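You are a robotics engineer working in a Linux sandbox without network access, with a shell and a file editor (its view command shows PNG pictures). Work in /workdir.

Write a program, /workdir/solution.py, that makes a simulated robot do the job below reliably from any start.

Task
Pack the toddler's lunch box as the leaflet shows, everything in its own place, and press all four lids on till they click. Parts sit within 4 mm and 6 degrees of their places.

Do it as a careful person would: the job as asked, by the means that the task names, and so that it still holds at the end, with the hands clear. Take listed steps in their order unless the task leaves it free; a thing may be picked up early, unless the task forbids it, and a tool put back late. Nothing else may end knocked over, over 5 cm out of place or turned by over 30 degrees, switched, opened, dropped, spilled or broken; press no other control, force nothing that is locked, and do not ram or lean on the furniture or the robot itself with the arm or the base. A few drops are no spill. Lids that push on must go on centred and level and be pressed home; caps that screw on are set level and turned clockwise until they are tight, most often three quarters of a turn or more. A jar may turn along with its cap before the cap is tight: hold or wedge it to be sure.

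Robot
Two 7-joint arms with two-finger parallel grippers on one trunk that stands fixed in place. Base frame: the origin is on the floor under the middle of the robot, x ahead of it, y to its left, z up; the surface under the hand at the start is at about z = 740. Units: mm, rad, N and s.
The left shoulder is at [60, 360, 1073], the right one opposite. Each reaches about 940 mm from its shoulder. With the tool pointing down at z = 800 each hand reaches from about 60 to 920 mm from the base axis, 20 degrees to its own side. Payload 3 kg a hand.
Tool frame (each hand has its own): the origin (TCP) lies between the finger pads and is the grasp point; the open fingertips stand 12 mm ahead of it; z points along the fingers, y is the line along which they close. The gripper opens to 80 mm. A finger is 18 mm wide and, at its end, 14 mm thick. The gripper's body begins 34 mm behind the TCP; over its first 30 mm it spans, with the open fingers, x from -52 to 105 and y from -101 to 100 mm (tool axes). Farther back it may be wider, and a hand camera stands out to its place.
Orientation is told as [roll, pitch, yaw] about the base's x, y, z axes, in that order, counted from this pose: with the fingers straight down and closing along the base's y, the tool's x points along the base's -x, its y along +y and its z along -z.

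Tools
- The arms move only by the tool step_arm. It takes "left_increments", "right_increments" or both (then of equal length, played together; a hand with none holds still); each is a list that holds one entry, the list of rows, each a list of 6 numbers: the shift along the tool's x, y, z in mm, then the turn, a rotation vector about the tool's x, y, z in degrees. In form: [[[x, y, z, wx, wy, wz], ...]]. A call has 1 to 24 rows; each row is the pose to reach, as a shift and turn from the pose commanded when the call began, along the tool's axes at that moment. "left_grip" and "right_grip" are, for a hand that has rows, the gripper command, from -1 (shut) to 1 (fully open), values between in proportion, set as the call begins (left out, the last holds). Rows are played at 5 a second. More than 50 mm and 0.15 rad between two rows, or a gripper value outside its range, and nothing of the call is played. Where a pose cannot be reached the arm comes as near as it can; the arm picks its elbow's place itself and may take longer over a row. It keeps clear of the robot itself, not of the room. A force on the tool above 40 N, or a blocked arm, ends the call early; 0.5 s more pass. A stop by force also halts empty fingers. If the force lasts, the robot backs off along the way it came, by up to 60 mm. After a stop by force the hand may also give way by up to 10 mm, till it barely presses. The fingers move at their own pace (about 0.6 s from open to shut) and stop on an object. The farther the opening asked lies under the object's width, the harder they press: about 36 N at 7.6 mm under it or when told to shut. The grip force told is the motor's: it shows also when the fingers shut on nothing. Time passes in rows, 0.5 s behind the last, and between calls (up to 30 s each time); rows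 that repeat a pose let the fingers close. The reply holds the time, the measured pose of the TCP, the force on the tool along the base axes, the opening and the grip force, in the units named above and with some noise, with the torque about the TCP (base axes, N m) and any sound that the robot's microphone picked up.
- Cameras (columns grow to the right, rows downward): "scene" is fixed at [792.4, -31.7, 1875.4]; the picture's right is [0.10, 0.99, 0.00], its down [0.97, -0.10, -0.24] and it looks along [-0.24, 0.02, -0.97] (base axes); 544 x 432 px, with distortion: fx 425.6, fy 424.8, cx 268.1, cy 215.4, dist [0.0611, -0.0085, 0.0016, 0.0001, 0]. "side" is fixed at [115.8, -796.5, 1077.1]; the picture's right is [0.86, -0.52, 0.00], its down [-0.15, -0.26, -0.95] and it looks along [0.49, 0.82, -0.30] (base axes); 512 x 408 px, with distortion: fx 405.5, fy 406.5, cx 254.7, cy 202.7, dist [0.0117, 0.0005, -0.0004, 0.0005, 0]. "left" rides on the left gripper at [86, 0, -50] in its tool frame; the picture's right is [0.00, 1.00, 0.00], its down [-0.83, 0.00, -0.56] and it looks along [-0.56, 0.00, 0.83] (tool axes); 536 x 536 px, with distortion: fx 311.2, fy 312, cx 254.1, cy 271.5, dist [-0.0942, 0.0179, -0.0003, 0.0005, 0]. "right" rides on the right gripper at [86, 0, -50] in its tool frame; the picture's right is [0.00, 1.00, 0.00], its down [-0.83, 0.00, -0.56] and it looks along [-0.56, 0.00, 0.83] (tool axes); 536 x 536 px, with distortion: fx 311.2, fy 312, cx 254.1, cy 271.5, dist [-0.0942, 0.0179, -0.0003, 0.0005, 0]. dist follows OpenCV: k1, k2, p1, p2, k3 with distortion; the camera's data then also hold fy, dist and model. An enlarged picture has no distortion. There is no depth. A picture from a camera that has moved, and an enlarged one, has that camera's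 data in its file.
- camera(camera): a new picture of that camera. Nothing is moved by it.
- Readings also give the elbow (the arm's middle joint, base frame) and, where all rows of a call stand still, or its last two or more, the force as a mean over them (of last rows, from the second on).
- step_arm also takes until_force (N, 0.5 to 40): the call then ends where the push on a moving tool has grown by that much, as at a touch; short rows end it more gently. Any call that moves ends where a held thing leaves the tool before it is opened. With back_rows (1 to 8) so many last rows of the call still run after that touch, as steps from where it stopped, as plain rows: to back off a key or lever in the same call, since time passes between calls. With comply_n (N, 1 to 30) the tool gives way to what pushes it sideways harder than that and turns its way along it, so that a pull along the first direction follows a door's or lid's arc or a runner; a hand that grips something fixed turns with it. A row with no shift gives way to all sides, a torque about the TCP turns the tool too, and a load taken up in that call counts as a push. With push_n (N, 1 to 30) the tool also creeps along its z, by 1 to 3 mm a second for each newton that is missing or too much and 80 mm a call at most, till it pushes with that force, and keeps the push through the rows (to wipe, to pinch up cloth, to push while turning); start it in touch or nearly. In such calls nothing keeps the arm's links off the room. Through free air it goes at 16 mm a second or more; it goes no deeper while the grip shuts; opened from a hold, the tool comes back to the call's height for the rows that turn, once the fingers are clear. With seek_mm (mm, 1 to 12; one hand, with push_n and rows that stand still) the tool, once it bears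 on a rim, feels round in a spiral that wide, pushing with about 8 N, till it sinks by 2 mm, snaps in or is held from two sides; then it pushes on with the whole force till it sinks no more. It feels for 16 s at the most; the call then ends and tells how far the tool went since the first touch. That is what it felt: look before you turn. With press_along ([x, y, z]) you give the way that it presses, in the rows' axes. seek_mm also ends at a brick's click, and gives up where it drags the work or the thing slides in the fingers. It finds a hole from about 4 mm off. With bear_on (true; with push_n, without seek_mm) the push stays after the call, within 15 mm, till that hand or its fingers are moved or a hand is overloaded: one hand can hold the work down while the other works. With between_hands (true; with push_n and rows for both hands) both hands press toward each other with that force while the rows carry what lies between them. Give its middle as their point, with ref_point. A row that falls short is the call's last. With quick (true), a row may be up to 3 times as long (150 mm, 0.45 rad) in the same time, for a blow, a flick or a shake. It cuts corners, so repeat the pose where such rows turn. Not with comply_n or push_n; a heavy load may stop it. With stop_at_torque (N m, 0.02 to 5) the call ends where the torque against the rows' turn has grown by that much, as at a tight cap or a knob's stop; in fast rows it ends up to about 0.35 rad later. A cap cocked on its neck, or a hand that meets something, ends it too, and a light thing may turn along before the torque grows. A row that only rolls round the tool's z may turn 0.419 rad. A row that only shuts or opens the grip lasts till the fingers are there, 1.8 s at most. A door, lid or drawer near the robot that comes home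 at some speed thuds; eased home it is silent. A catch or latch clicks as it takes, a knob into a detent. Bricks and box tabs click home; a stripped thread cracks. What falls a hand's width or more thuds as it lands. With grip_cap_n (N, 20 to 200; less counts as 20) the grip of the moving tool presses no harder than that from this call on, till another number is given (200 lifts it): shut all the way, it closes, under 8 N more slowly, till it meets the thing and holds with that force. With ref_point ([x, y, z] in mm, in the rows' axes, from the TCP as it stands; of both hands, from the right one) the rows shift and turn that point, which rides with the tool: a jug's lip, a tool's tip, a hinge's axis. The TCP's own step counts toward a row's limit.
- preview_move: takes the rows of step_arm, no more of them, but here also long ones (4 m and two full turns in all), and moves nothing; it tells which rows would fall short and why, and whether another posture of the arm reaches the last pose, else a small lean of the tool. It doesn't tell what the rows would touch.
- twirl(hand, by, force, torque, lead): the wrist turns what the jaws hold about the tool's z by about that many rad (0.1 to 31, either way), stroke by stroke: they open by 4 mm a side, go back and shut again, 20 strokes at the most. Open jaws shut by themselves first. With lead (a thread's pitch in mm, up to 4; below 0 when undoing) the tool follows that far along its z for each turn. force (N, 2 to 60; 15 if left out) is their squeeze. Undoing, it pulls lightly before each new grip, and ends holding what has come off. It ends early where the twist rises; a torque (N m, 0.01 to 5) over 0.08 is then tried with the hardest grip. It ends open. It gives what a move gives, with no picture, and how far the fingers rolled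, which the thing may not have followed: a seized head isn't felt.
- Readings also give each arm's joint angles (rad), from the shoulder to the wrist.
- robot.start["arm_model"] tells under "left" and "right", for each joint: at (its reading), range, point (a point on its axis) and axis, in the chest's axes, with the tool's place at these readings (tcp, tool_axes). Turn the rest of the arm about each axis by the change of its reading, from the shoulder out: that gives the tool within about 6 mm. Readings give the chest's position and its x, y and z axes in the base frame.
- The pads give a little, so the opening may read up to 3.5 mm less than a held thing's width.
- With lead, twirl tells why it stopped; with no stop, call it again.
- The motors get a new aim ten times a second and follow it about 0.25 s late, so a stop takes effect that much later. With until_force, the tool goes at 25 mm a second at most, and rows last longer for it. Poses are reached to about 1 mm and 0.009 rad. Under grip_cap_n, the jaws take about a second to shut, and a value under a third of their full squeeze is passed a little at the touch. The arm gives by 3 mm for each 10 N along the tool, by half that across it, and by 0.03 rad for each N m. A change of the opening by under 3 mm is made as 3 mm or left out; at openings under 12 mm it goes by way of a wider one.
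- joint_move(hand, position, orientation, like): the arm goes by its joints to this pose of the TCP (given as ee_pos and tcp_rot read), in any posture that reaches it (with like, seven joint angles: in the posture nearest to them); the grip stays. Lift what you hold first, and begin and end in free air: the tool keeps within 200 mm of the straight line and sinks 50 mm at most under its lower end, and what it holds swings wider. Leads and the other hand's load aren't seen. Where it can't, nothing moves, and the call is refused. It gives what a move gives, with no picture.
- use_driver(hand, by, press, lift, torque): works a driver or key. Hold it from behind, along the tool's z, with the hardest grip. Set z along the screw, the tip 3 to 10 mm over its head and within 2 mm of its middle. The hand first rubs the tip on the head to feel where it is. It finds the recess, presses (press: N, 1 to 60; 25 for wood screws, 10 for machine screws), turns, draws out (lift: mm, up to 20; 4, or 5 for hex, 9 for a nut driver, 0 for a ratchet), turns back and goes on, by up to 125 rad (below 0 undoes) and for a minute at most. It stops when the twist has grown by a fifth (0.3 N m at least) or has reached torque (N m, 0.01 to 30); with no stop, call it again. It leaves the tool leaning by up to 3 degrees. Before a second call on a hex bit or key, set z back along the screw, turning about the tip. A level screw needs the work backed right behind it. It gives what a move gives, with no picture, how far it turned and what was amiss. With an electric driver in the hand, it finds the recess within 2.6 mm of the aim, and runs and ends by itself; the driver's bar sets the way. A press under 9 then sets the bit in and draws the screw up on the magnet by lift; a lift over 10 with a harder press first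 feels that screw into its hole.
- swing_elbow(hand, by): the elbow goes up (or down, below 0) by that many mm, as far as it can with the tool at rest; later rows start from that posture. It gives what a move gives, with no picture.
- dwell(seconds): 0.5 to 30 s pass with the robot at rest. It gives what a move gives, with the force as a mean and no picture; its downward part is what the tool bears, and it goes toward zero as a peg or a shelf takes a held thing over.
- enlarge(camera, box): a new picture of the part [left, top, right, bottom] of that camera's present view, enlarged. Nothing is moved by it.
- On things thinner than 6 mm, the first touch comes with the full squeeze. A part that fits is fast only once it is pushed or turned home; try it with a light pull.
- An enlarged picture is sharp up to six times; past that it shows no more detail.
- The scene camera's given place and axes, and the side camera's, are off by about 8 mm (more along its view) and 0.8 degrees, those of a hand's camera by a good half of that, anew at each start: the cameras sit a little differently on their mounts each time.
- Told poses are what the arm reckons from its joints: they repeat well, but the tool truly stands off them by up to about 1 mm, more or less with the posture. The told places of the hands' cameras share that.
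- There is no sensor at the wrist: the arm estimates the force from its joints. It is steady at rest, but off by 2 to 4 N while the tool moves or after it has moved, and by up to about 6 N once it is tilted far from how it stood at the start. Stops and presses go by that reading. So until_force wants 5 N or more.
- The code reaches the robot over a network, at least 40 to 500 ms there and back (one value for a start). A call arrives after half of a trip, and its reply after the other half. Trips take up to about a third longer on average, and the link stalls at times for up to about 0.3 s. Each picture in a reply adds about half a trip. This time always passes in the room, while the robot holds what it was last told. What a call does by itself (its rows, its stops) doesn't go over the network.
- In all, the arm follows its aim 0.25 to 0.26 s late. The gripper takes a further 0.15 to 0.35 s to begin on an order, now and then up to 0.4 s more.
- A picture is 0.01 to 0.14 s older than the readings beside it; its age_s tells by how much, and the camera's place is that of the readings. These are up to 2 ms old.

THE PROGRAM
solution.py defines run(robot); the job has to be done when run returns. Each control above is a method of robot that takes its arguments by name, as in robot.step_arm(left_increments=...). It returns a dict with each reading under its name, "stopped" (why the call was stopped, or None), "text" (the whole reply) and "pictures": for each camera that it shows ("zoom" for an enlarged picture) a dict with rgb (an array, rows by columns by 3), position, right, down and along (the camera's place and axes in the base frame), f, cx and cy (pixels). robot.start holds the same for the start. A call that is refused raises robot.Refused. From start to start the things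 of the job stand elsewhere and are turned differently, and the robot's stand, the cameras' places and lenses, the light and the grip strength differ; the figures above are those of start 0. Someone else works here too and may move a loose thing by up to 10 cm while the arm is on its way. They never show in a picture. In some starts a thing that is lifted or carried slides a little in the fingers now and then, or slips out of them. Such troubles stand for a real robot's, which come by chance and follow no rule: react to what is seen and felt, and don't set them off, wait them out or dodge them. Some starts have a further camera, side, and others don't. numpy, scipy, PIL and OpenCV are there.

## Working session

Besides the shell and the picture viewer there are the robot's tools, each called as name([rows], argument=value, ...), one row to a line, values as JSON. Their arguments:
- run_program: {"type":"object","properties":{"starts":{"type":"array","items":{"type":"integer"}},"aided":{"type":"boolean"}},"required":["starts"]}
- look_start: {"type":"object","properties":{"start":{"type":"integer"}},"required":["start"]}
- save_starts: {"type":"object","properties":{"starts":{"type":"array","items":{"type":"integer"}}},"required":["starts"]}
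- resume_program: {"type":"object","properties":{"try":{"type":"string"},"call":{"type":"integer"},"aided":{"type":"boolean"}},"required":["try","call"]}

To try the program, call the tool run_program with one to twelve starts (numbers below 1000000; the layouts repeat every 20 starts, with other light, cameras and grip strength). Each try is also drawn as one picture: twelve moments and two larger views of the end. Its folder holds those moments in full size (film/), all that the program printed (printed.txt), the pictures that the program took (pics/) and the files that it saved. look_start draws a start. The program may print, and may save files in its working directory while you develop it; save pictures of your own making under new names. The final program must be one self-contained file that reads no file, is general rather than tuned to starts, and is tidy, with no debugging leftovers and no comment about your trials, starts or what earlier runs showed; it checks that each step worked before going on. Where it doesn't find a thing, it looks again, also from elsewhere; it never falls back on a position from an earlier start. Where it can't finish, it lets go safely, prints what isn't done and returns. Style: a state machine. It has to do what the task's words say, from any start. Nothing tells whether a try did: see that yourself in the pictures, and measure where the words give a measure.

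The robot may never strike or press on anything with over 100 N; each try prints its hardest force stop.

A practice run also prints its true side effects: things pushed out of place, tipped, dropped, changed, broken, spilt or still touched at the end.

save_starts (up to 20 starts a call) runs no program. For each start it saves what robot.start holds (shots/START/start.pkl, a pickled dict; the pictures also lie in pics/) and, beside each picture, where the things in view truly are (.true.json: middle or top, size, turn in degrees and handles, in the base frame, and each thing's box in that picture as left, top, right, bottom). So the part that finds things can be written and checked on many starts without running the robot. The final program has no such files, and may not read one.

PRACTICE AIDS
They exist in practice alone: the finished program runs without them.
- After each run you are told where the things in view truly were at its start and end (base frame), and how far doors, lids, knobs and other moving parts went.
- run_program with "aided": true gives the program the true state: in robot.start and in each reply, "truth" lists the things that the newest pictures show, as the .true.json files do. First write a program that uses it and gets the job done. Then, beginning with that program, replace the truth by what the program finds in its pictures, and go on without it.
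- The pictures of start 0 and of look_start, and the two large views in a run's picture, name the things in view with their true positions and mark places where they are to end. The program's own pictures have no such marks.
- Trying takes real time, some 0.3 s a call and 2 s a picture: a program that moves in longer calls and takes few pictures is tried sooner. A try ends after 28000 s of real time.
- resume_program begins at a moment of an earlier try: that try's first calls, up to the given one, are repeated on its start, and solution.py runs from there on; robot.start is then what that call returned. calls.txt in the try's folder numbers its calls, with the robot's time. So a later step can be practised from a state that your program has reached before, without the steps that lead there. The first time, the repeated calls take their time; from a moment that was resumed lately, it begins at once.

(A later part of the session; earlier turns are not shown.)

```bash
cd /workdir && ls && wc -l src/* && cat build.sh && cat src/e_plan.py
```

```text
a.png
a1.py
a2.py
a3.py
a4.py
a5.py
a6.py
a7.py
a8.py
awry.pkl
b.png
b1.py
b2.py
b3.py
b4.py
b5.py
b6.py
b7.py
bak
board.png
build.sh
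c.png
c1.py
c2.py
c3.py
case_162.pkl
case_167.pkl
col.py
collect.py
cover.png
cut.pkl
cut2.pkl
data.py
dbg.py
dbg.txt
devlib.py
divcases.pkl
e1.py
e10.py
e11.py
e12.py
e13.py
e2.py
e3.py
e4.py
e5.py
e6.py
e7.py
e8.py
e9.py
ed.py
ed1.py
ev.py
ev2.py
ev3.py
ev4.py
flat.pkl
flat2.pkl
geo.py
gs.py
hk1.txt
hk2.txt
hk3.txt
hk_any.txt
hk_box.txt
hk_div.txt
hk_div2.txt
hk_food.txt
hk_seek.txt
hk_slide.txt
hk_stag.txt
hook.txt
hook_dent.txt
inhand.pkl
lay.pkl
lay20.pkl
leaf.png
leaf.py
leafref.png
lg.py
m.py
mc1.pkl
mc2.pkl
meas.py
meas2.py
mo.py
mp.py
off.py
p1.py
p2.py
p3.py
p4.py
p5.py
p6.py
pc.py
pics
q1.py
q2.py
q3.py
q4.py
q5.py
q6.py
q7.py
q8.py
rep.py
runs
sh.py
shots
shp.py
shp2.py
solution.py
src
st.py
start0
t1.py
t10.py
t2.py
t3.py
t4.py
t5.py
t6.py
t7.py
t8.py
t9.py
tr.py
u1.py
u2.py
u3.py
u4.py
u5.py
u6.py
u7.py
u8.py
u9.py
v1.py
v2.py
v3.py
v4.py
v5.py
v6.py
v7.py
v8.py
v9.py
vt.py
w1.py
w10.py
w11.py
w12.py
w2.py
w3.py
w4.py
w5.py
w6.py
w7.py
w8.py
w9.py
world20.pkl
world21.pkl
world22.pkl
world23.pkl
world24.pkl
world25.pkl
world26.pkl
world27.pkl
world28.pkl
world29.pkl
world31.pkl
world34.pkl
world38.pkl
x1.py
x2.py
x2_0.txt
x2_1.txt
x3.py
x4.py
x5.py
x6.py
x6a.txt
x6b.txt
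x7.py
y1.py
y2.py
y3.py
y4.py
y5.py
y6.py
y6a.txt
y6b.txt
y7.py
z1.py
z2.py
z3.py
z4.pkl
z4.py
z5.py
z6.py
z7.py
   252 src/a_core.py
   161 src/b_shapes.py
   387 src/c_vision.py
   164 src/d_search.py
   529 src/e_plan.py
   249 src/f_bench.py
   539 src/g_packer.py
  2281 total
#!/bin/bash
# build.sh [final | resume RUNDIR CALL]
cd /workdir
cat src/*.py > solution.py
if [ "$1" != final ]; then
  if [ "$1" = resume ]; then python -c "
import pickle;z=pickle.load(open('runs/$2/log.pkl','rb'))['snaps'];print('RESUME=(%r,%d)'%(pickle.dumps(z[$3]).hex(),$3))" >> solution.py; fi
  cat dbg.py >> solution.py
fi
python -c "import runpy;runpy.run_path('solution.py')" && wc -l solution.py


# ----------------------------------------------------------------------------- planning

def surface(solids, spacing):
    """Points spread over the faces of blocks."""
    points = []
    for solid in solids:
        low, high = solid.min(0), solid.max(0)
        axes = [np.linspace(a, b, int(np.ceil((b - a) / spacing)) + 1) for a, b in zip(low, high)]
        grid = np.stack(np.meshgrid(*axes), -1).reshape(-1, 3)
        points.append(grid[np.any((grid == low) | (grid == high), axis=1)])
    return np.vstack(points)


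CAMERA = pose((86, 0, -50), turn((0, -34 * DEG, 0)))
BODY = np.vstack([surface([block((-29, 29), (-100, 100), (-56, -35)), block((-51, -30), (-45, 45), (-80, -58))], 11.0),
                  apply(CAMERA, surface([block((-12, 12), (-12, 12), (-18, 0))], 9.0))])
WRIST = surface([block((-33, 33), (-100, 100), (-105, -60)), block((-60, 60), (-60, 60), (-260, -110))], 30.0)


@lru_cache
def finger_points(opening):
    return surface(hand_blocks(opening)[1:], 4.8)


class Terrain:
    """The height of all that stands on the table, widened by three margins."""

    TIGHT, EASY, WIDE = 2, 5, 8

    def __init__(self, things, least=0.0):
        self.origin = WORK_AREA[0]
        heights = np.zeros(np.diff(WORK_AREA, axis=0)[0].astype(int), np.float32)
        solids = [(thing.leans, apply(thing.frame, solid) - (*self.origin, TABLE))
                  for thing in things for solid in thing.kind.solids]
        for leans, solid in sorted(solids, key=lambda entry: (entry[0], entry[1][:, 2].max())):
            canvas, corners = np.zeros_like(heights) if leans else heights, (solid[:, 1::-1] * 16).astype(np.int32)
            cv2.fillConvexPoly(canvas, cv2.convexHull(corners), float(solid[:, 2].max()), shift=4)
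            if leans:
                cells, faces = np.nonzero(canvas), ConvexHull(solid).equations
                faces = faces[faces[:, 2] > 0.05]
                roof = ((np.transpose(cells) @ faces[:, :2].T + faces[:, 3]) / -faces[:, 2]).min(1)
                heights[cells] = np.maximum(heights[cells], roof)
        heights = np.maximum(heights, least)
        self.heights = {margin: cv2.dilate(heights, disc(margin)) for margin in (0, self.TIGHT, self.EASY, self.WIDE)}

    def under(self, points, margin):
        heights = self.heights[margin]
        cells = np.clip(np.rint(points[:, :2] - self.origin).astype(int), 0, np.array(heights.shape) - 1)
        return TABLE + heights[cells[:, 0], cells[:, 1]]

    def room(self, frame, points, margin):
        """How far points of a frame could sink before they touch."""
        placed = apply(frame, points)
        return (placed[:, 2] - self.under(placed, margin)).min()

    def hand_room(self, frame, opening, margin=TIGHT):
        return min(self.room(frame, finger_points(round(opening)), margin), self.room(frame, BODY, self.WIDE) - 1.5,
                   self.room(frame, WRIST, self.WIDE) - 10)


@dataclass
class Hold:
    """How the jaws take a kind of thing: they close along its y."""
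    height: float               # of the TCP over its foot
    width: float
    squeeze: float              # the opening asked
    offsets: tuple = (0,)       # along its length
    rolls: tuple = (0,)         # leans and
    skews: tuple = (0,)         # turns of the hand, in degrees, that it follows when the jaws shut
    spare: float = 5.0          # how much higher it may be taken for want of room
    soft: bool = False
    thin: bool = False          # whether the fingertips have to feel for what it lies on
    bite: float = 1.6           # how deep the fingertips are set on its top to drag it

    @property
    def release(self):
        return max(self.width + 6, 14)


ROLLS = (0, -3, 3, -6, 6, -9, 9, -12, 12, -16, 16, -20, 20)
HOLDS = {
    LONG_DIVIDER: Hold(30, 4, 0, (0, -15, 15, -55, 55, -80, 80), ROLLS, spare=7),
    SHORT_DIVIDER: Hold(30, 4, 0, (-19, 19, 0, -42, 42), ROLLS, spare=7),
    ORANGE_POT: Hold(39, 50, 42), GREEN_POT: Hold(39, 50, 42), PURPLE_POT: Hold(39, 50, 42),
    POT_LID: Hold(16.5, 57, 49, spare=1.5),
    SANDWICH: Hold(24, 50, 47.4, (0, -8, 8), ROLLS[:5], spare=4, soft=True, bite=0.7),
    RICE_CAKE: Hold(17, 50, 45.3, soft=True, bite=2.0),
    MUFFIN: Hold(31, 50, 45, skews=(0, -8, 8, -16, 16), soft=True, bite=4.0),
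    FORK: Hold(18, 16, 10, (-16, -2, -34), ROLLS, spare=3.5), SPOON: Hold(18, 16, 10, (-16, -2, -34), ROLLS, spare=3.5),
    ICE_PACK: Hold(46, 20, 13, (0, -18, 18, -34, 34, -47, 47), ROLLS),
    COVER: Hold(36, 14, 0, (0, -15, 15), ROLLS[:5], spare=1.5),
    BOX: Hold(RIM, 3, 0, bite=6.0),
}
FLAT_HOLDS = {
    ICE_PACK: Hold(33, 45.6, 38, (-44, 44, 0), ROLLS[:5]),
    LONG_DIVIDER: Hold(24, 36, 29, (-52, 52, -85, 85), ROLLS[:9], spare=8.5, thin=True),
    SHORT_DIVIDER: Hold(24, 36, 29, (-52, 52), ROLLS[:9], spare=8.5, thin=True),
}


def hold_of(kind, grasp):
    return FLAT_HOLDS[kind] if kind in FLAT_HOLDS and abs(grasp[2, 1]) > 0.7 else HOLDS[kind]


@dataclass
class Option:
    """One way to take a thing or to put it down."""
    cost: float
    tool: np.ndarray
    opening: float = 0.0        # of the jaws on their way down
    fall: float = 0.0           # how far the tool stays above where it would be with more room


@dataclass
class Plan:
    cost: float
    arm: Arm
    thing: Thing
    grasp: np.ndarray           # the tool in the thing's frame
    pick: Option
    place: Option
    spot: np.ndarray = None     # where the thing is put down or handed over on its way, if it is
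    onward: "Plan" = None       # of the hand that takes it over
    pinch: Hold = None          # the makeshift hold, if it is one

    @property
    def hold(self):
        return self.pinch or hold_of(self.thing.kind, self.grasp)

    def adapt_pick(self, terrain):
        """Brings the pick up to date; returns whether it is still much the same."""
        old, self.pick = self.pick, best_pick(self.arm, self.thing, self.grasp, terrain, self.pick.tool, self.pinch)
        return (self.pick.cost < old.cost + 20 and gap(self.pick.tool, old.tool) < 12
                and angle_between(self.pick.tool, old.tool) < 20 * DEG)

    def set_aside(self, grasp, things, arms):
        """Changes the plan to putting the held thing down, where it came from or at a free spot."""
        kind, terrain = self.thing.kind, Terrain(things)
        spots = free_spots(self.thing, things, terrain, arms)
        if kind not in DIVIDERS and not self.thing.perched and tilt_of(self.thing.frame) < 3 * DEG:
            spots.insert(0, self.thing.frame)
        for spot in spots:
            place = best_place(self.arm, kind, equals(kind, spot), grasp, terrain, self.arm.pose)
            if place.cost < np.inf and place.fall < 4 and (self.spot is None or gap(spot, self.spot) > 50):
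                self.grasp, self.place, self.spot = grasp, place, spot
                return


@dataclass
class Drag:
    """The fingertips on a thing's top take it to a goal, as the tool goes from start to end."""
    arm: Arm
    goal: np.ndarray
    start: np.ndarray
    end: np.ndarray
    opening: float
    bite: float
    pace: float                 # mm to a row


def spins(kind):
    count = kind.symmetry or 24
    return [level(0, 0, 0, 2 * np.pi * k / count) for k in range(count)]


def grasps(kind, roll=0.0):
    """The tool frames in which a thing that is rolled over by so much can be held, with what each costs."""
    side = rolled(np.eye(4), kind, -roll)
    hold = hold_of(kind, side)
    for offset, flip in product(hold.offsets, (0, np.pi) if kind.symmetry == 1 or roll else (0,)):
        for pitch in range(-88, 89, 8) if kind.symmetry == 0 and len(kind.landings) > 1 else range(-48, 49, 8):
            pads = side @ level(offset, 0, hold.height - 6, flip) @ pose(rotation=turn((0, pitch * DEG, 0)))
            lift = 6 + min(abs(pitch), 40) / 25
            grasp = pads @ pose((0, 0, lift)) @ DOWN
            if not hold.thin or offset * grasp[0, 0] > 0 and offset * grasp[0, 2] < 1:      # with room for the other hand
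                yield grasp, 0.1 * abs(offset - hold.offsets[0]) + 0.1 * abs(pitch)


def aligned(thing):
    """A thing's frame with its y level: a round one is turned, and a leaning divider stood up as the jaws will do."""
    if thing.kind in DIVIDERS and not thing.overturned:
        return rolled(thing.frame, thing.kind, -np.arctan2(*thing.frame[2, 1:3]))
    if thing.kind.symmetry:
        return thing.frame
    return thing.frame @ level(0, 0, 0, np.arctan2(thing.frame[2, 1], thing.frame[2, 0]) if tilt_of(thing.frame) > 0.03
                               else -yaw_of(thing.frame))


def strain(arm, frame, like=None):
    """What an arm's posture costs, more if it is unlike a given one; infinite where it does not reach."""
    outward = np.cos(np.arctan2(frame[1, 2], frame[0, 2]) - arm.bearing(frame[:3, 3]))
    if not arm.reaches(frame) or tilt_of(frame @ DOWN) > (70 if outward > 0.85 else 51) * DEG:
        return np.inf
    if like is not None:
        return strain(arm, frame) + 0.4 * angle_between(frame, like) / DEG
    twist, reserve = abs(arm.twist(frame)) / DEG, arm.reserve(frame)
    return (0.3 * tilt_of(frame @ DOWN) / DEG + 0.02 * twist + 0.2 * max(twist - 125, 0) + 0.3 * max(12 - reserve, 0)
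            + 0.6 * max(8 - arm.wrist_bend(frame) / DEG, 0) + 0.02 * max(-arm.side * frame[1, 3] - 100, 0))


def best_pick(arm, thing, grasp, terrain, like=None, pinch=None):
    """The best tool pose from which the shutting jaws bring a thing into this grasp."""
    hold, frame, options = pinch or hold_of(thing.kind, grasp), thing.frame if pinch else aligned(thing), []
    for spin in spins(thing.kind):
        exact = frame @ spin @ grasp
        if abs(exact[2, 1]) < (0.65 if pinch else 0.45) and exact[2, 2] < -0.3 and arm.reserve(exact) > -70:
            for roll, skew in product(hold.rolls, hold.skews):
                pads = exact @ pose(rotation=turn((roll * DEG, 0, skew * DEG)))
                cost = abs(roll) + 0.15 * roll ** 2 + 1.5 * abs(skew) + 30 * abs(exact[2, 1])
                options.append(Option(strain(arm, pads, like) + cost, pads))
    best, width = Option(np.inf, frame), hold.width + 2 * gap(frame, thing.frame)
    for option in sorted(options, key=lambda option: option.cost):
        for extra, margin, penalty in ((19, Terrain.EASY, 0), (14, Terrain.TIGHT, 6), (9, Terrain.TIGHT, 16)):
            if option.cost + penalty < best.cost:
                opening = max(width + extra, 14)
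                lift = max(1.5 - terrain.hand_room(option.tool, opening, margin), 0)
                higher_finger = lift + hold.thin * width / 2 * abs(option.tool[:3, 1] @ frame[:3, 1])
                cost = option.cost + penalty + min(3, 15 / hold.spare) * lift
                if higher_finger < hold.spare and cost < best.cost:
                    best = Option(cost, shifted(option.tool, UP * lift), opening, lift)
    return best


def set_down(arm, hold, pads, terrain, like):
    """The lowest that the tool can come towards this pose with room to let go."""
    if not arm.reaches(pads) and not arm.reaches(shifted(pads, UP * 30)):
        return Option(np.inf, pads)
    fall = max(1 - min(terrain.hand_room(pads, opening) for opening in (max(hold.width - 8 * hold.soft, 0), hold.release)), 0)
    pads = shifted(pads, UP * fall)
    return Option(strain(arm, pads, like) + fall, pads, hold.release, fall)


def best_place(arm, kind, goals, grasp, terrain, like=None):
    """goals are the frames at which the thing may be put, each with its cost."""
    options = []
    for goal, cost in goals:
        options.append(set_down(arm, hold_of(kind, grasp), goal @ grasp, terrain, like))
        options[-1].cost += cost
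    return min(options, key=lambda option: option.cost)


def equals(kind, goal):
    return [(goal @ spin, 0.0) for spin in spins(kind)]


def nearest_equal(kind, goal, frame):
    """Of the frames that put a thing at its goal, the one that is turned most like this frame."""
    if not kind.symmetry:
        return level(*goal[:3, 3], yaw_of(frame))
    return min((goal @ spin for spin in spins(kind)), key=lambda equal: angle_between(equal, frame))


def best_drag(arm, thing, goal, terrain):
    """The handiest Drag by this arm, or None. The box is drawn with the fingers astride its leading wall."""
    kind, long = thing.kind, thing.kind.size[0] > 100
    opening, along = 20 if long else 28 if kind in (MUFFIN, *POTS) else 0, -18 if kind in CUTLERY else 0
    if kind is BOX:
        opening, along = 14, np.copysign(84.5, (inverse(thing.frame) @ goal)[0, 3])
    start = raised_to(thing.straightened, goal[2, 3])
    top = level(*thing.middle[:2], apply(start, kind.hulls[0][0])[:, 2].max(), np.arctan2(start[1, 0], start[0, 0]))
    heading, outward = unit(goal[:3, 3] - start[:3, 3]), np.cross(unit((start[:3, 3] - arm.shoulder) * (1, 1, 0)), UP)
    pace = 8 if kind is BOX else 1 + gap(start, goal) / 30      # drawn slowly, the box would let its contents creep
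< truncated lines 481-495 >
...(end, opening, 0) for end in ends) > 2:
                cramped = min(terrain.hand_room(end, opening) for end in ends) < 2
                rocking = abs(hand[:3, 0] @ heading) * (kind is MUFFIN)     # unless a finger is ahead and one behind
                cost += 100 * cramped + 150 * rocking
                options.append((cost, Drag(arm, goal, *ends, opening, HOLDS[kind].bite, pace)))
        if options:
            return min(options, key=lambda option: option[0])[1]
    return None


def handy(arms, thing, terrain, lean=25 * DEG):
    """Whether a hand that leans by less than this can take a thing with ease."""
    return any(best_pick(arm, thing, grasp, terrain).cost < 25 for arm in arms for grasp, _ in grasps(thing.kind, thing.roll)
               if tilt_of(thing.straightened @ grasp @ DOWN) < lean)


def clearing(arms, things, thing, ground):
    """The shortest Drag that brings a thing to where a hand can take it without leaving the ground, or None."""
    def blocked(frame):
        placed = apply(frame, skin(kind))
        return np.sum(placed[:, 2] < terrain.under(placed, 0) - 1.5)

    kind, terrain = thing.kind, Terrain([other for other in things if other is not thing])
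    foot, on_edge = rolled(thing.frame, kind, -thing.roll), kind is ICE_PACK and not thing.roll
    slides = thing.roll and tilt_of(foot) < 12 * DEG if kind in DIVIDERS else kind not in POTS and tilt_of(foot) < 5 * DEG
    for distance, heading in product(range(20, 141, 20), range(0, 360, 180 if on_edge else 30) if slides else ()):
        along = turn((0, 0, yaw_of(foot) + heading * DEG))[:, 0]
        way = [shifted(thing.frame, along * reach) for reach in range(10, distance + 1, 10)]
        if (covers(ground, apply(way[-1], kind.middle), -12)
                and max(map(blocked, way)) <= 2 * blocked(thing.frame)
                and handy(arms, Thing(kind, way[-2]), terrain, (1 if on_edge else 25) * DEG)):
            for drag in filter(None, (best_drag(arm, thing, way[-1], terrain) for arm in arms)):
                return drag
    return None


def giving_way(arms, things, thing):
    """The Drag that takes the box a little away from a part that it hems in; None if that would not help."""
    def pick_cost(box_frame):
        terrain = Terrain(others + [Thing(BOX, box_frame)])
        return min(best_pick(arm, thing, grasp, terrain).cost for arm in arms for grasp, _ in grasps(thing.kind, thing.roll))

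    box = next(other for other in things if other.kind is BOX)
    others = [other for other in things if not covers(box.footprint, other.middle)]
    goal = box.frame @ level(-np.copysign(45, apply(inverse(box.frame), thing.middle)[0]), 0, 0)
    terrain = Terrain(others)
    if (thing in others and terrain.room(goal, skin(BOX), Terrain.TIGHT) > -1.5
            and pick_cost(goal) + 15 < pick_cost(box.frame)):
        return next(filter(None, (best_drag(arm, box, goal, terrain) for arm in arms)), None)
    return None


def free_spots(thing, others, terrain, arms):
    """Free, level places for a thing among the others, the handiest first."""
    heights = terrain.heights[0][::2, ::2]
    edges = cv2.morphologyEx(heights, cv2.MORPH_GRADIENT, np.ones((3, 3))) > 1
    room = 2 * cv2.distanceTransform(1 - edges.astype(np.uint8), cv2.DIST_L2, 5)
    among = cv2.convexHull(np.vstack([other.footprint for other in others + [thing] if other.kind is not LEAFLET]))
    box = next(other.footprint for other in others if other.kind is BOX)
    needed = 45 if thing.kind in DIVIDERS else np.linalg.norm(thing.kind.size[:2]) / 2 + 8
    rated = []
    for i, j in 10 * np.argwhere(((heights < BOARD.size[2] + 1) & (room > needed))[::10, ::10]):
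        place = WORK_AREA[0] + 2 * np.array([i, j])
        if covers(among, place, -45) and not covers(box, place):
            far = max(np.linalg.norm(place - arm.shoulder[:2]) for arm in arms)
            cost = (max(needed + 45 - room[i, j], 0) + 0.25 * max(far - 760, 0)
                    + 0.03 * np.linalg.norm(place - thing.middle[:2]))
            rated.append((cost, np.r_[place, TABLE + heights[i, j]]))
    chosen = []
    for _, place in sorted(rated, key=lambda entry: entry[0]):
        if len(chosen) < 5 and all(np.linalg.norm(place - other) > 70 for other in chosen):
            chosen.append(place)
    spots = [level(*place, yaw) for place in chosen for yaw in np.arange(8 if thing.kind.symmetry else 1) * np.pi / 4]
    return [spot for spot in spots if terrain.room(spot, skin(thing.kind), Terrain.TIGHT) > -1.5]


class Planner:
    """Finds the arm and the grasp with which a thing gets to its goal, if need be with a stop on the way."""

    DETOUR = 30.0   # the cost of a stop

    def __init__(self, arms, things, thing, goal):
        self.arms, self.thing, self.kind, self.goals = arms, thing, thing.kind, equals(thing.kind, goal)
        self.others = [other for other in things if other is not thing]
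        self.without, terrain = Terrain(self.others), Terrain(things)
        holds = [(arm, grasp, cost + arm.handicap) for arm in arms for grasp, cost in grasps(self.kind)]
        picks = [(arm, grasp, cost, best_pick(arm, thing, grasp, terrain)) for arm, grasp, cost in holds]
        self.picks = sorted((entry for entry in picks if entry[3].cost < np.inf), key=lambda e: e[2] + e[3].cost)[:24]
        straight = [(arm, grasp, cost + best_place(arm, self.kind, self.goals, grasp, self.without).cost)
                    for arm, grasp, cost in holds if tilt_of(grasp @ DOWN) < 10 * DEG]
        self.straight = sorted(straight, key=lambda entry: entry[2])[:8]

    def towards(self, goals, spot=None):
        places = [best_place(arm, self.kind, goals, grasp, self.without) for arm, grasp, _, _ in self.picks]
        return [Plan(cost + pick.cost + place.cost, arm, self.thing, grasp, pick, place, spot)
                for (arm, grasp, cost, pick), place in zip(self.picks, places) if place.cost < np.inf]

    def stops(self, spot):
        """The frames in which the thing may be put down at a spot, each with its cost."""
        leans = [(0, 0.0)]
        if not self.kind.symmetry and tilt_of(self.thing.frame) > 45 * DEG:
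            leans += [(lean * DEG, 1.2 * abs(lean)) for lean in (-24, -12, 12, 24)]
            leans += [(side * tilt_of(self.thing.frame), 70.0) for side in (-1, 1)]
        turns = [np.eye(4)] if self.kind.symmetry else spins(self.kind)
        return [(spot @ spin @ (lying(self.kind.points, (0, lean, 0)) if lean else np.eye(4)), cost)
                for lean, cost in leans for spin in turns]

    def onward(self, spot):
        """What it would cost to go on from a spot with a straight hand."""
        thing = Thing(self.kind, spot)
        return min([150] + [cost + best_pick(arm, thing, grasp, self.without).cost for arm, grasp, cost in self.straight])

    def best(self):
        plans = [plan for plan in self.towards(self.goals) if plan.place.fall < 62]
        for plan in plans:
            plan.cost += tilt_of(plan.grasp @ DOWN) / DEG
        if self.kind not in DIVIDERS and all(plan.cost > self.straight[0][2] + self.DETOUR for plan in plans):
            for spot in free_spots(self.thing, self.others, self.without, self.arms):
                ways = [plan for plan in self.towards(self.stops(spot), spot) if plan.place.fall < 4]
                if ways:
                    plans.append(min(ways, key=lambda plan: plan.cost))
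                    plans[-1].cost += self.DETOUR + self.onward(spot)
        return min(plans, key=lambda plan: plan.cost, default=None)


def righting(arms, things, thing):
    """The Plan for the next move of a long thing that has tumbled, or None.

    It is brought to where there is room, stood on its end, and laid down upright; these moves are rated last to first.
    """
    kind, others = thing.kind, [other for other in things if other is not thing]
    without = Terrain(others)
    spots = free_spots(thing, others, without, arms)
    holds = [(arm, grasp) for arm in arms for roll in {0, thing.roll} for grasp, _ in grasps(kind, roll)]

    def taking(stop, plans):
        terrain = Terrain(others + [stop])
        picks = [best_pick(plan.arm, stop, plan.grasp, terrain) for plan in plans]
        return min((replace(plan, cost=plan.cost + pick.cost + plan.arm.handicap, pick=pick)
                    for plan, pick in zip(plans, picks) if pick.cost < np.inf), key=lambda plan: plan.cost, default=None)

    plans, best = [], None
    for rotation in (0, 0, 0), (0, -QUARTER, 0), (thing.roll, 0, 0):
        stops = [spot @ lying(kind.points, rotation) for spot in spots]
        onward = [taking(Thing(kind, stop), plans) for stop in stops] if plans else None
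        goals = [(stop, 0.0) for stop in stops] if not plans else [(stop, plan.cost) for stop, plan in zip(stops, onward) if plan]
        plans = []
        for arm, grasp in holds if goals else ():
            if tilt_of(stops[0] @ grasp @ DOWN) < 70 * DEG:
                place = best_place(arm, kind, goals, grasp, without)
                if place.cost < np.inf and place.fall < 0.5:
                    plans.append(Plan(place.cost, arm, thing, grasp, None, place, place.tool @ inverse(grasp)))
        best = taking(thing, plans)
        if best or not plans:
            break
    return best


def pinches(kind):
    """All grasps in which the pads meet a long thing at opposite faces or edges, each with its Hold."""
    points = surface(kind.solids, 3.0)
    for offset, roll in product(np.arange(points[:, 0].min() + 7, points[:, 0].max() - 6, 9), range(0, 360, 6)):
        across = pose((offset, 0, 0), turn((roll * DEG, 0, 0)))
        cut = apply(inverse(across), points[abs(points[:, 0] - offset) < 2])
        if len(cut):
            sides = cut[cut[:, 1] < cut[:, 1].min() + 0.2], cut[cut[:, 1] > cut[:, 1].max() - 0.2]
            contacts = np.array([side[side[:, 2].argmax()] for side in sides]) * (0, 1, 1)
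            _, width, stagger = np.ptp(contacts, axis=0)
            for pitch, flip in product(range(-75, 76, 15), (0, np.pi)) if stagger < min(10, 0.45 * width) else ():
                pads = across @ pose(contacts.mean(0), turn((0, pitch * DEG, 0))) @ level(0, 0, 0, flip) @ DOWN
                yield pads, Hold(0, width, 0, spare=11.5 - stagger / 4) if roll % 90 else Hold(0, width, 0, rolls=ROLLS, spare=7)


def plucking(arms, things, thing):
    """The Plan for a long thing that lies too awry for its proper holds, or None.

    It is pinched where it sticks out, and put down at a free spot leaning as it does.
    """
    kind, others = thing.kind, [other for other in things if other is not thing]
    terrain, without = Terrain(things), Terrain(others)
    leaning = lying(kind.points, turn_vector(turn((0, 0, -np.arctan2(*thing.frame[1::-1, 0]))) @ thing.frame[:3, :3]))
    flat = lying(kind.points, (thing.roll, 0, 0))
    goals = [(spot @ leaning, 60.0 * (not handy(arms, Thing(kind, spot @ flat), without)))
             for spot in free_spots(thing, others, without, arms)]
    plans = []
    for arm, (grasp, pinch) in product(arms, pinches(kind)):
        pick = best_pick(arm, thing, grasp, terrain, pinch=pinch)
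        if pick.cost < np.inf and goals:
            place = best_place(arm, kind, goals, grasp, without)
            cost = arm.handicap + pick.cost + 0.5 * place.cost + 0.2 * abs(grasp[0, 3])
            plans.append(Plan(cost, arm, thing, grasp, pick, place, place.tool @ inverse(grasp), pinch=pinch))
    return min((plan for plan in plans if plan.cost < np.inf), key=lambda plan: plan.cost, default=None)


BACK, ASIDE = pose((0, 0, -45)), pose((70, 0, -45))      # the way of a hand that leaves the other


def passing(arms, things, thing, goal):
    """The Plan for a divider that lies flat, or None.

    One hand lifts it by its edges at one end and holds it aslant for the other, which takes it by its faces.
    The hands keep a hand's thickness apart, with their cameras facing away from each other.
    """
    kind, plans = thing.kind, []
    terrain, without = Terrain(things), Terrain([other for other in things if other is not thing])
    for (giver, taker), (edges, _) in product((arms, arms[::-1]), grasps(kind, thing.roll)):
        end = np.sign(edges[0, 3])
        faces = level(edges[0, 3] - 94 * end, 0, HOLDS[kind].height, np.pi * (end < 0)) @ DOWN
        pick, place = best_pick(giver, thing, edges, terrain), best_place(taker, kind, equals(kind, goal), faces, without)
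        for x, z, lean in product((460, 500, 540, 580), (960, 1020), (-45, 45)) if place.fall < 1 else ():
            meeting = pose((x, 0, z), turn((0, lean * DEG, 0)) @ turn((0, 0, end * giver.side * QUARTER)))
            offer = Option(sum(max(strain(arm, meeting @ grasp @ step) for step in (np.eye(4), BACK, ASIDE))
                               for arm, grasp in ((giver, edges), (taker, faces))), meeting @ edges)
            cost = giver.handicap + pick.cost + offer.cost + place.cost + 0.3 * abs(edges[0, 3])
            plans.append(Plan(cost, giver, thing, edges, pick, offer, meeting, Plan(cost, taker, thing, faces, pick, place)))
    return min((plan for plan in plans if plan.cost < np.inf), key=lambda plan: plan.cost, default=None)


@lru_cache
def skin(kind):
    return surface(kind.solids, 7.0) if kind.size[0] > 60 else kind.points


def clear_height(frame, opening, load, terrain):
    """The height of the tool at which it and the points of its load pass well over everything."""
    room = terrain.hand_room(frame, opening, Terrain.WIDE)
    if load is not None:
        sag = 5 + 0.2 * abs(load[:, 0]).max()       # should the load slide and swing in the jaws
        room = min(room, terrain.room(frame, load, Terrain.WIDE) - sag)
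    return frame[2, 3] - room + 10


def route(arm, goal, opening, load, terrain):
    """The corners of a low, free way from the hand's pose to the goal, or to just above what is there."""
    def drawn_in(frame, distance):
        return shifted(frame, distance * unit((arm.shoulder - frame[:3, 3]) * (1, 1, 0)))

    def frames_along(corners):
        return [frame for start, end in zip(corners, corners[1:]) for frame in arm.line(start, end, 14.0)]

    best_cost, best = np.inf, None
    for first, last in sorted(product((0, 70, 150), repeat=2), key=sum):
        if 0.3 * (first + last) + goal[2, 3] < best_cost:
            corners = [arm.pose, drawn_in(arm.pose, first), drawn_in(goal, last), goal]
            height = max(clear_height(frame, opening, load, terrain) for frame in frames_along(corners))
            corners = [raised_to(frame, max(frame[2, 3], height)) for frame in corners]
            cost = (max(height, goal[2, 3]) + 0.3 * (first + last)
                    + 100 * sum(not arm.reaches(frame) for frame in frames_along(corners)))
            if cost < best_cost:
                best_cost, best = cost, corners
    return best + [best[-1], raised_to(goal, max(goal[2, 3], clear_height(goal, opening, load, terrain)))]
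```

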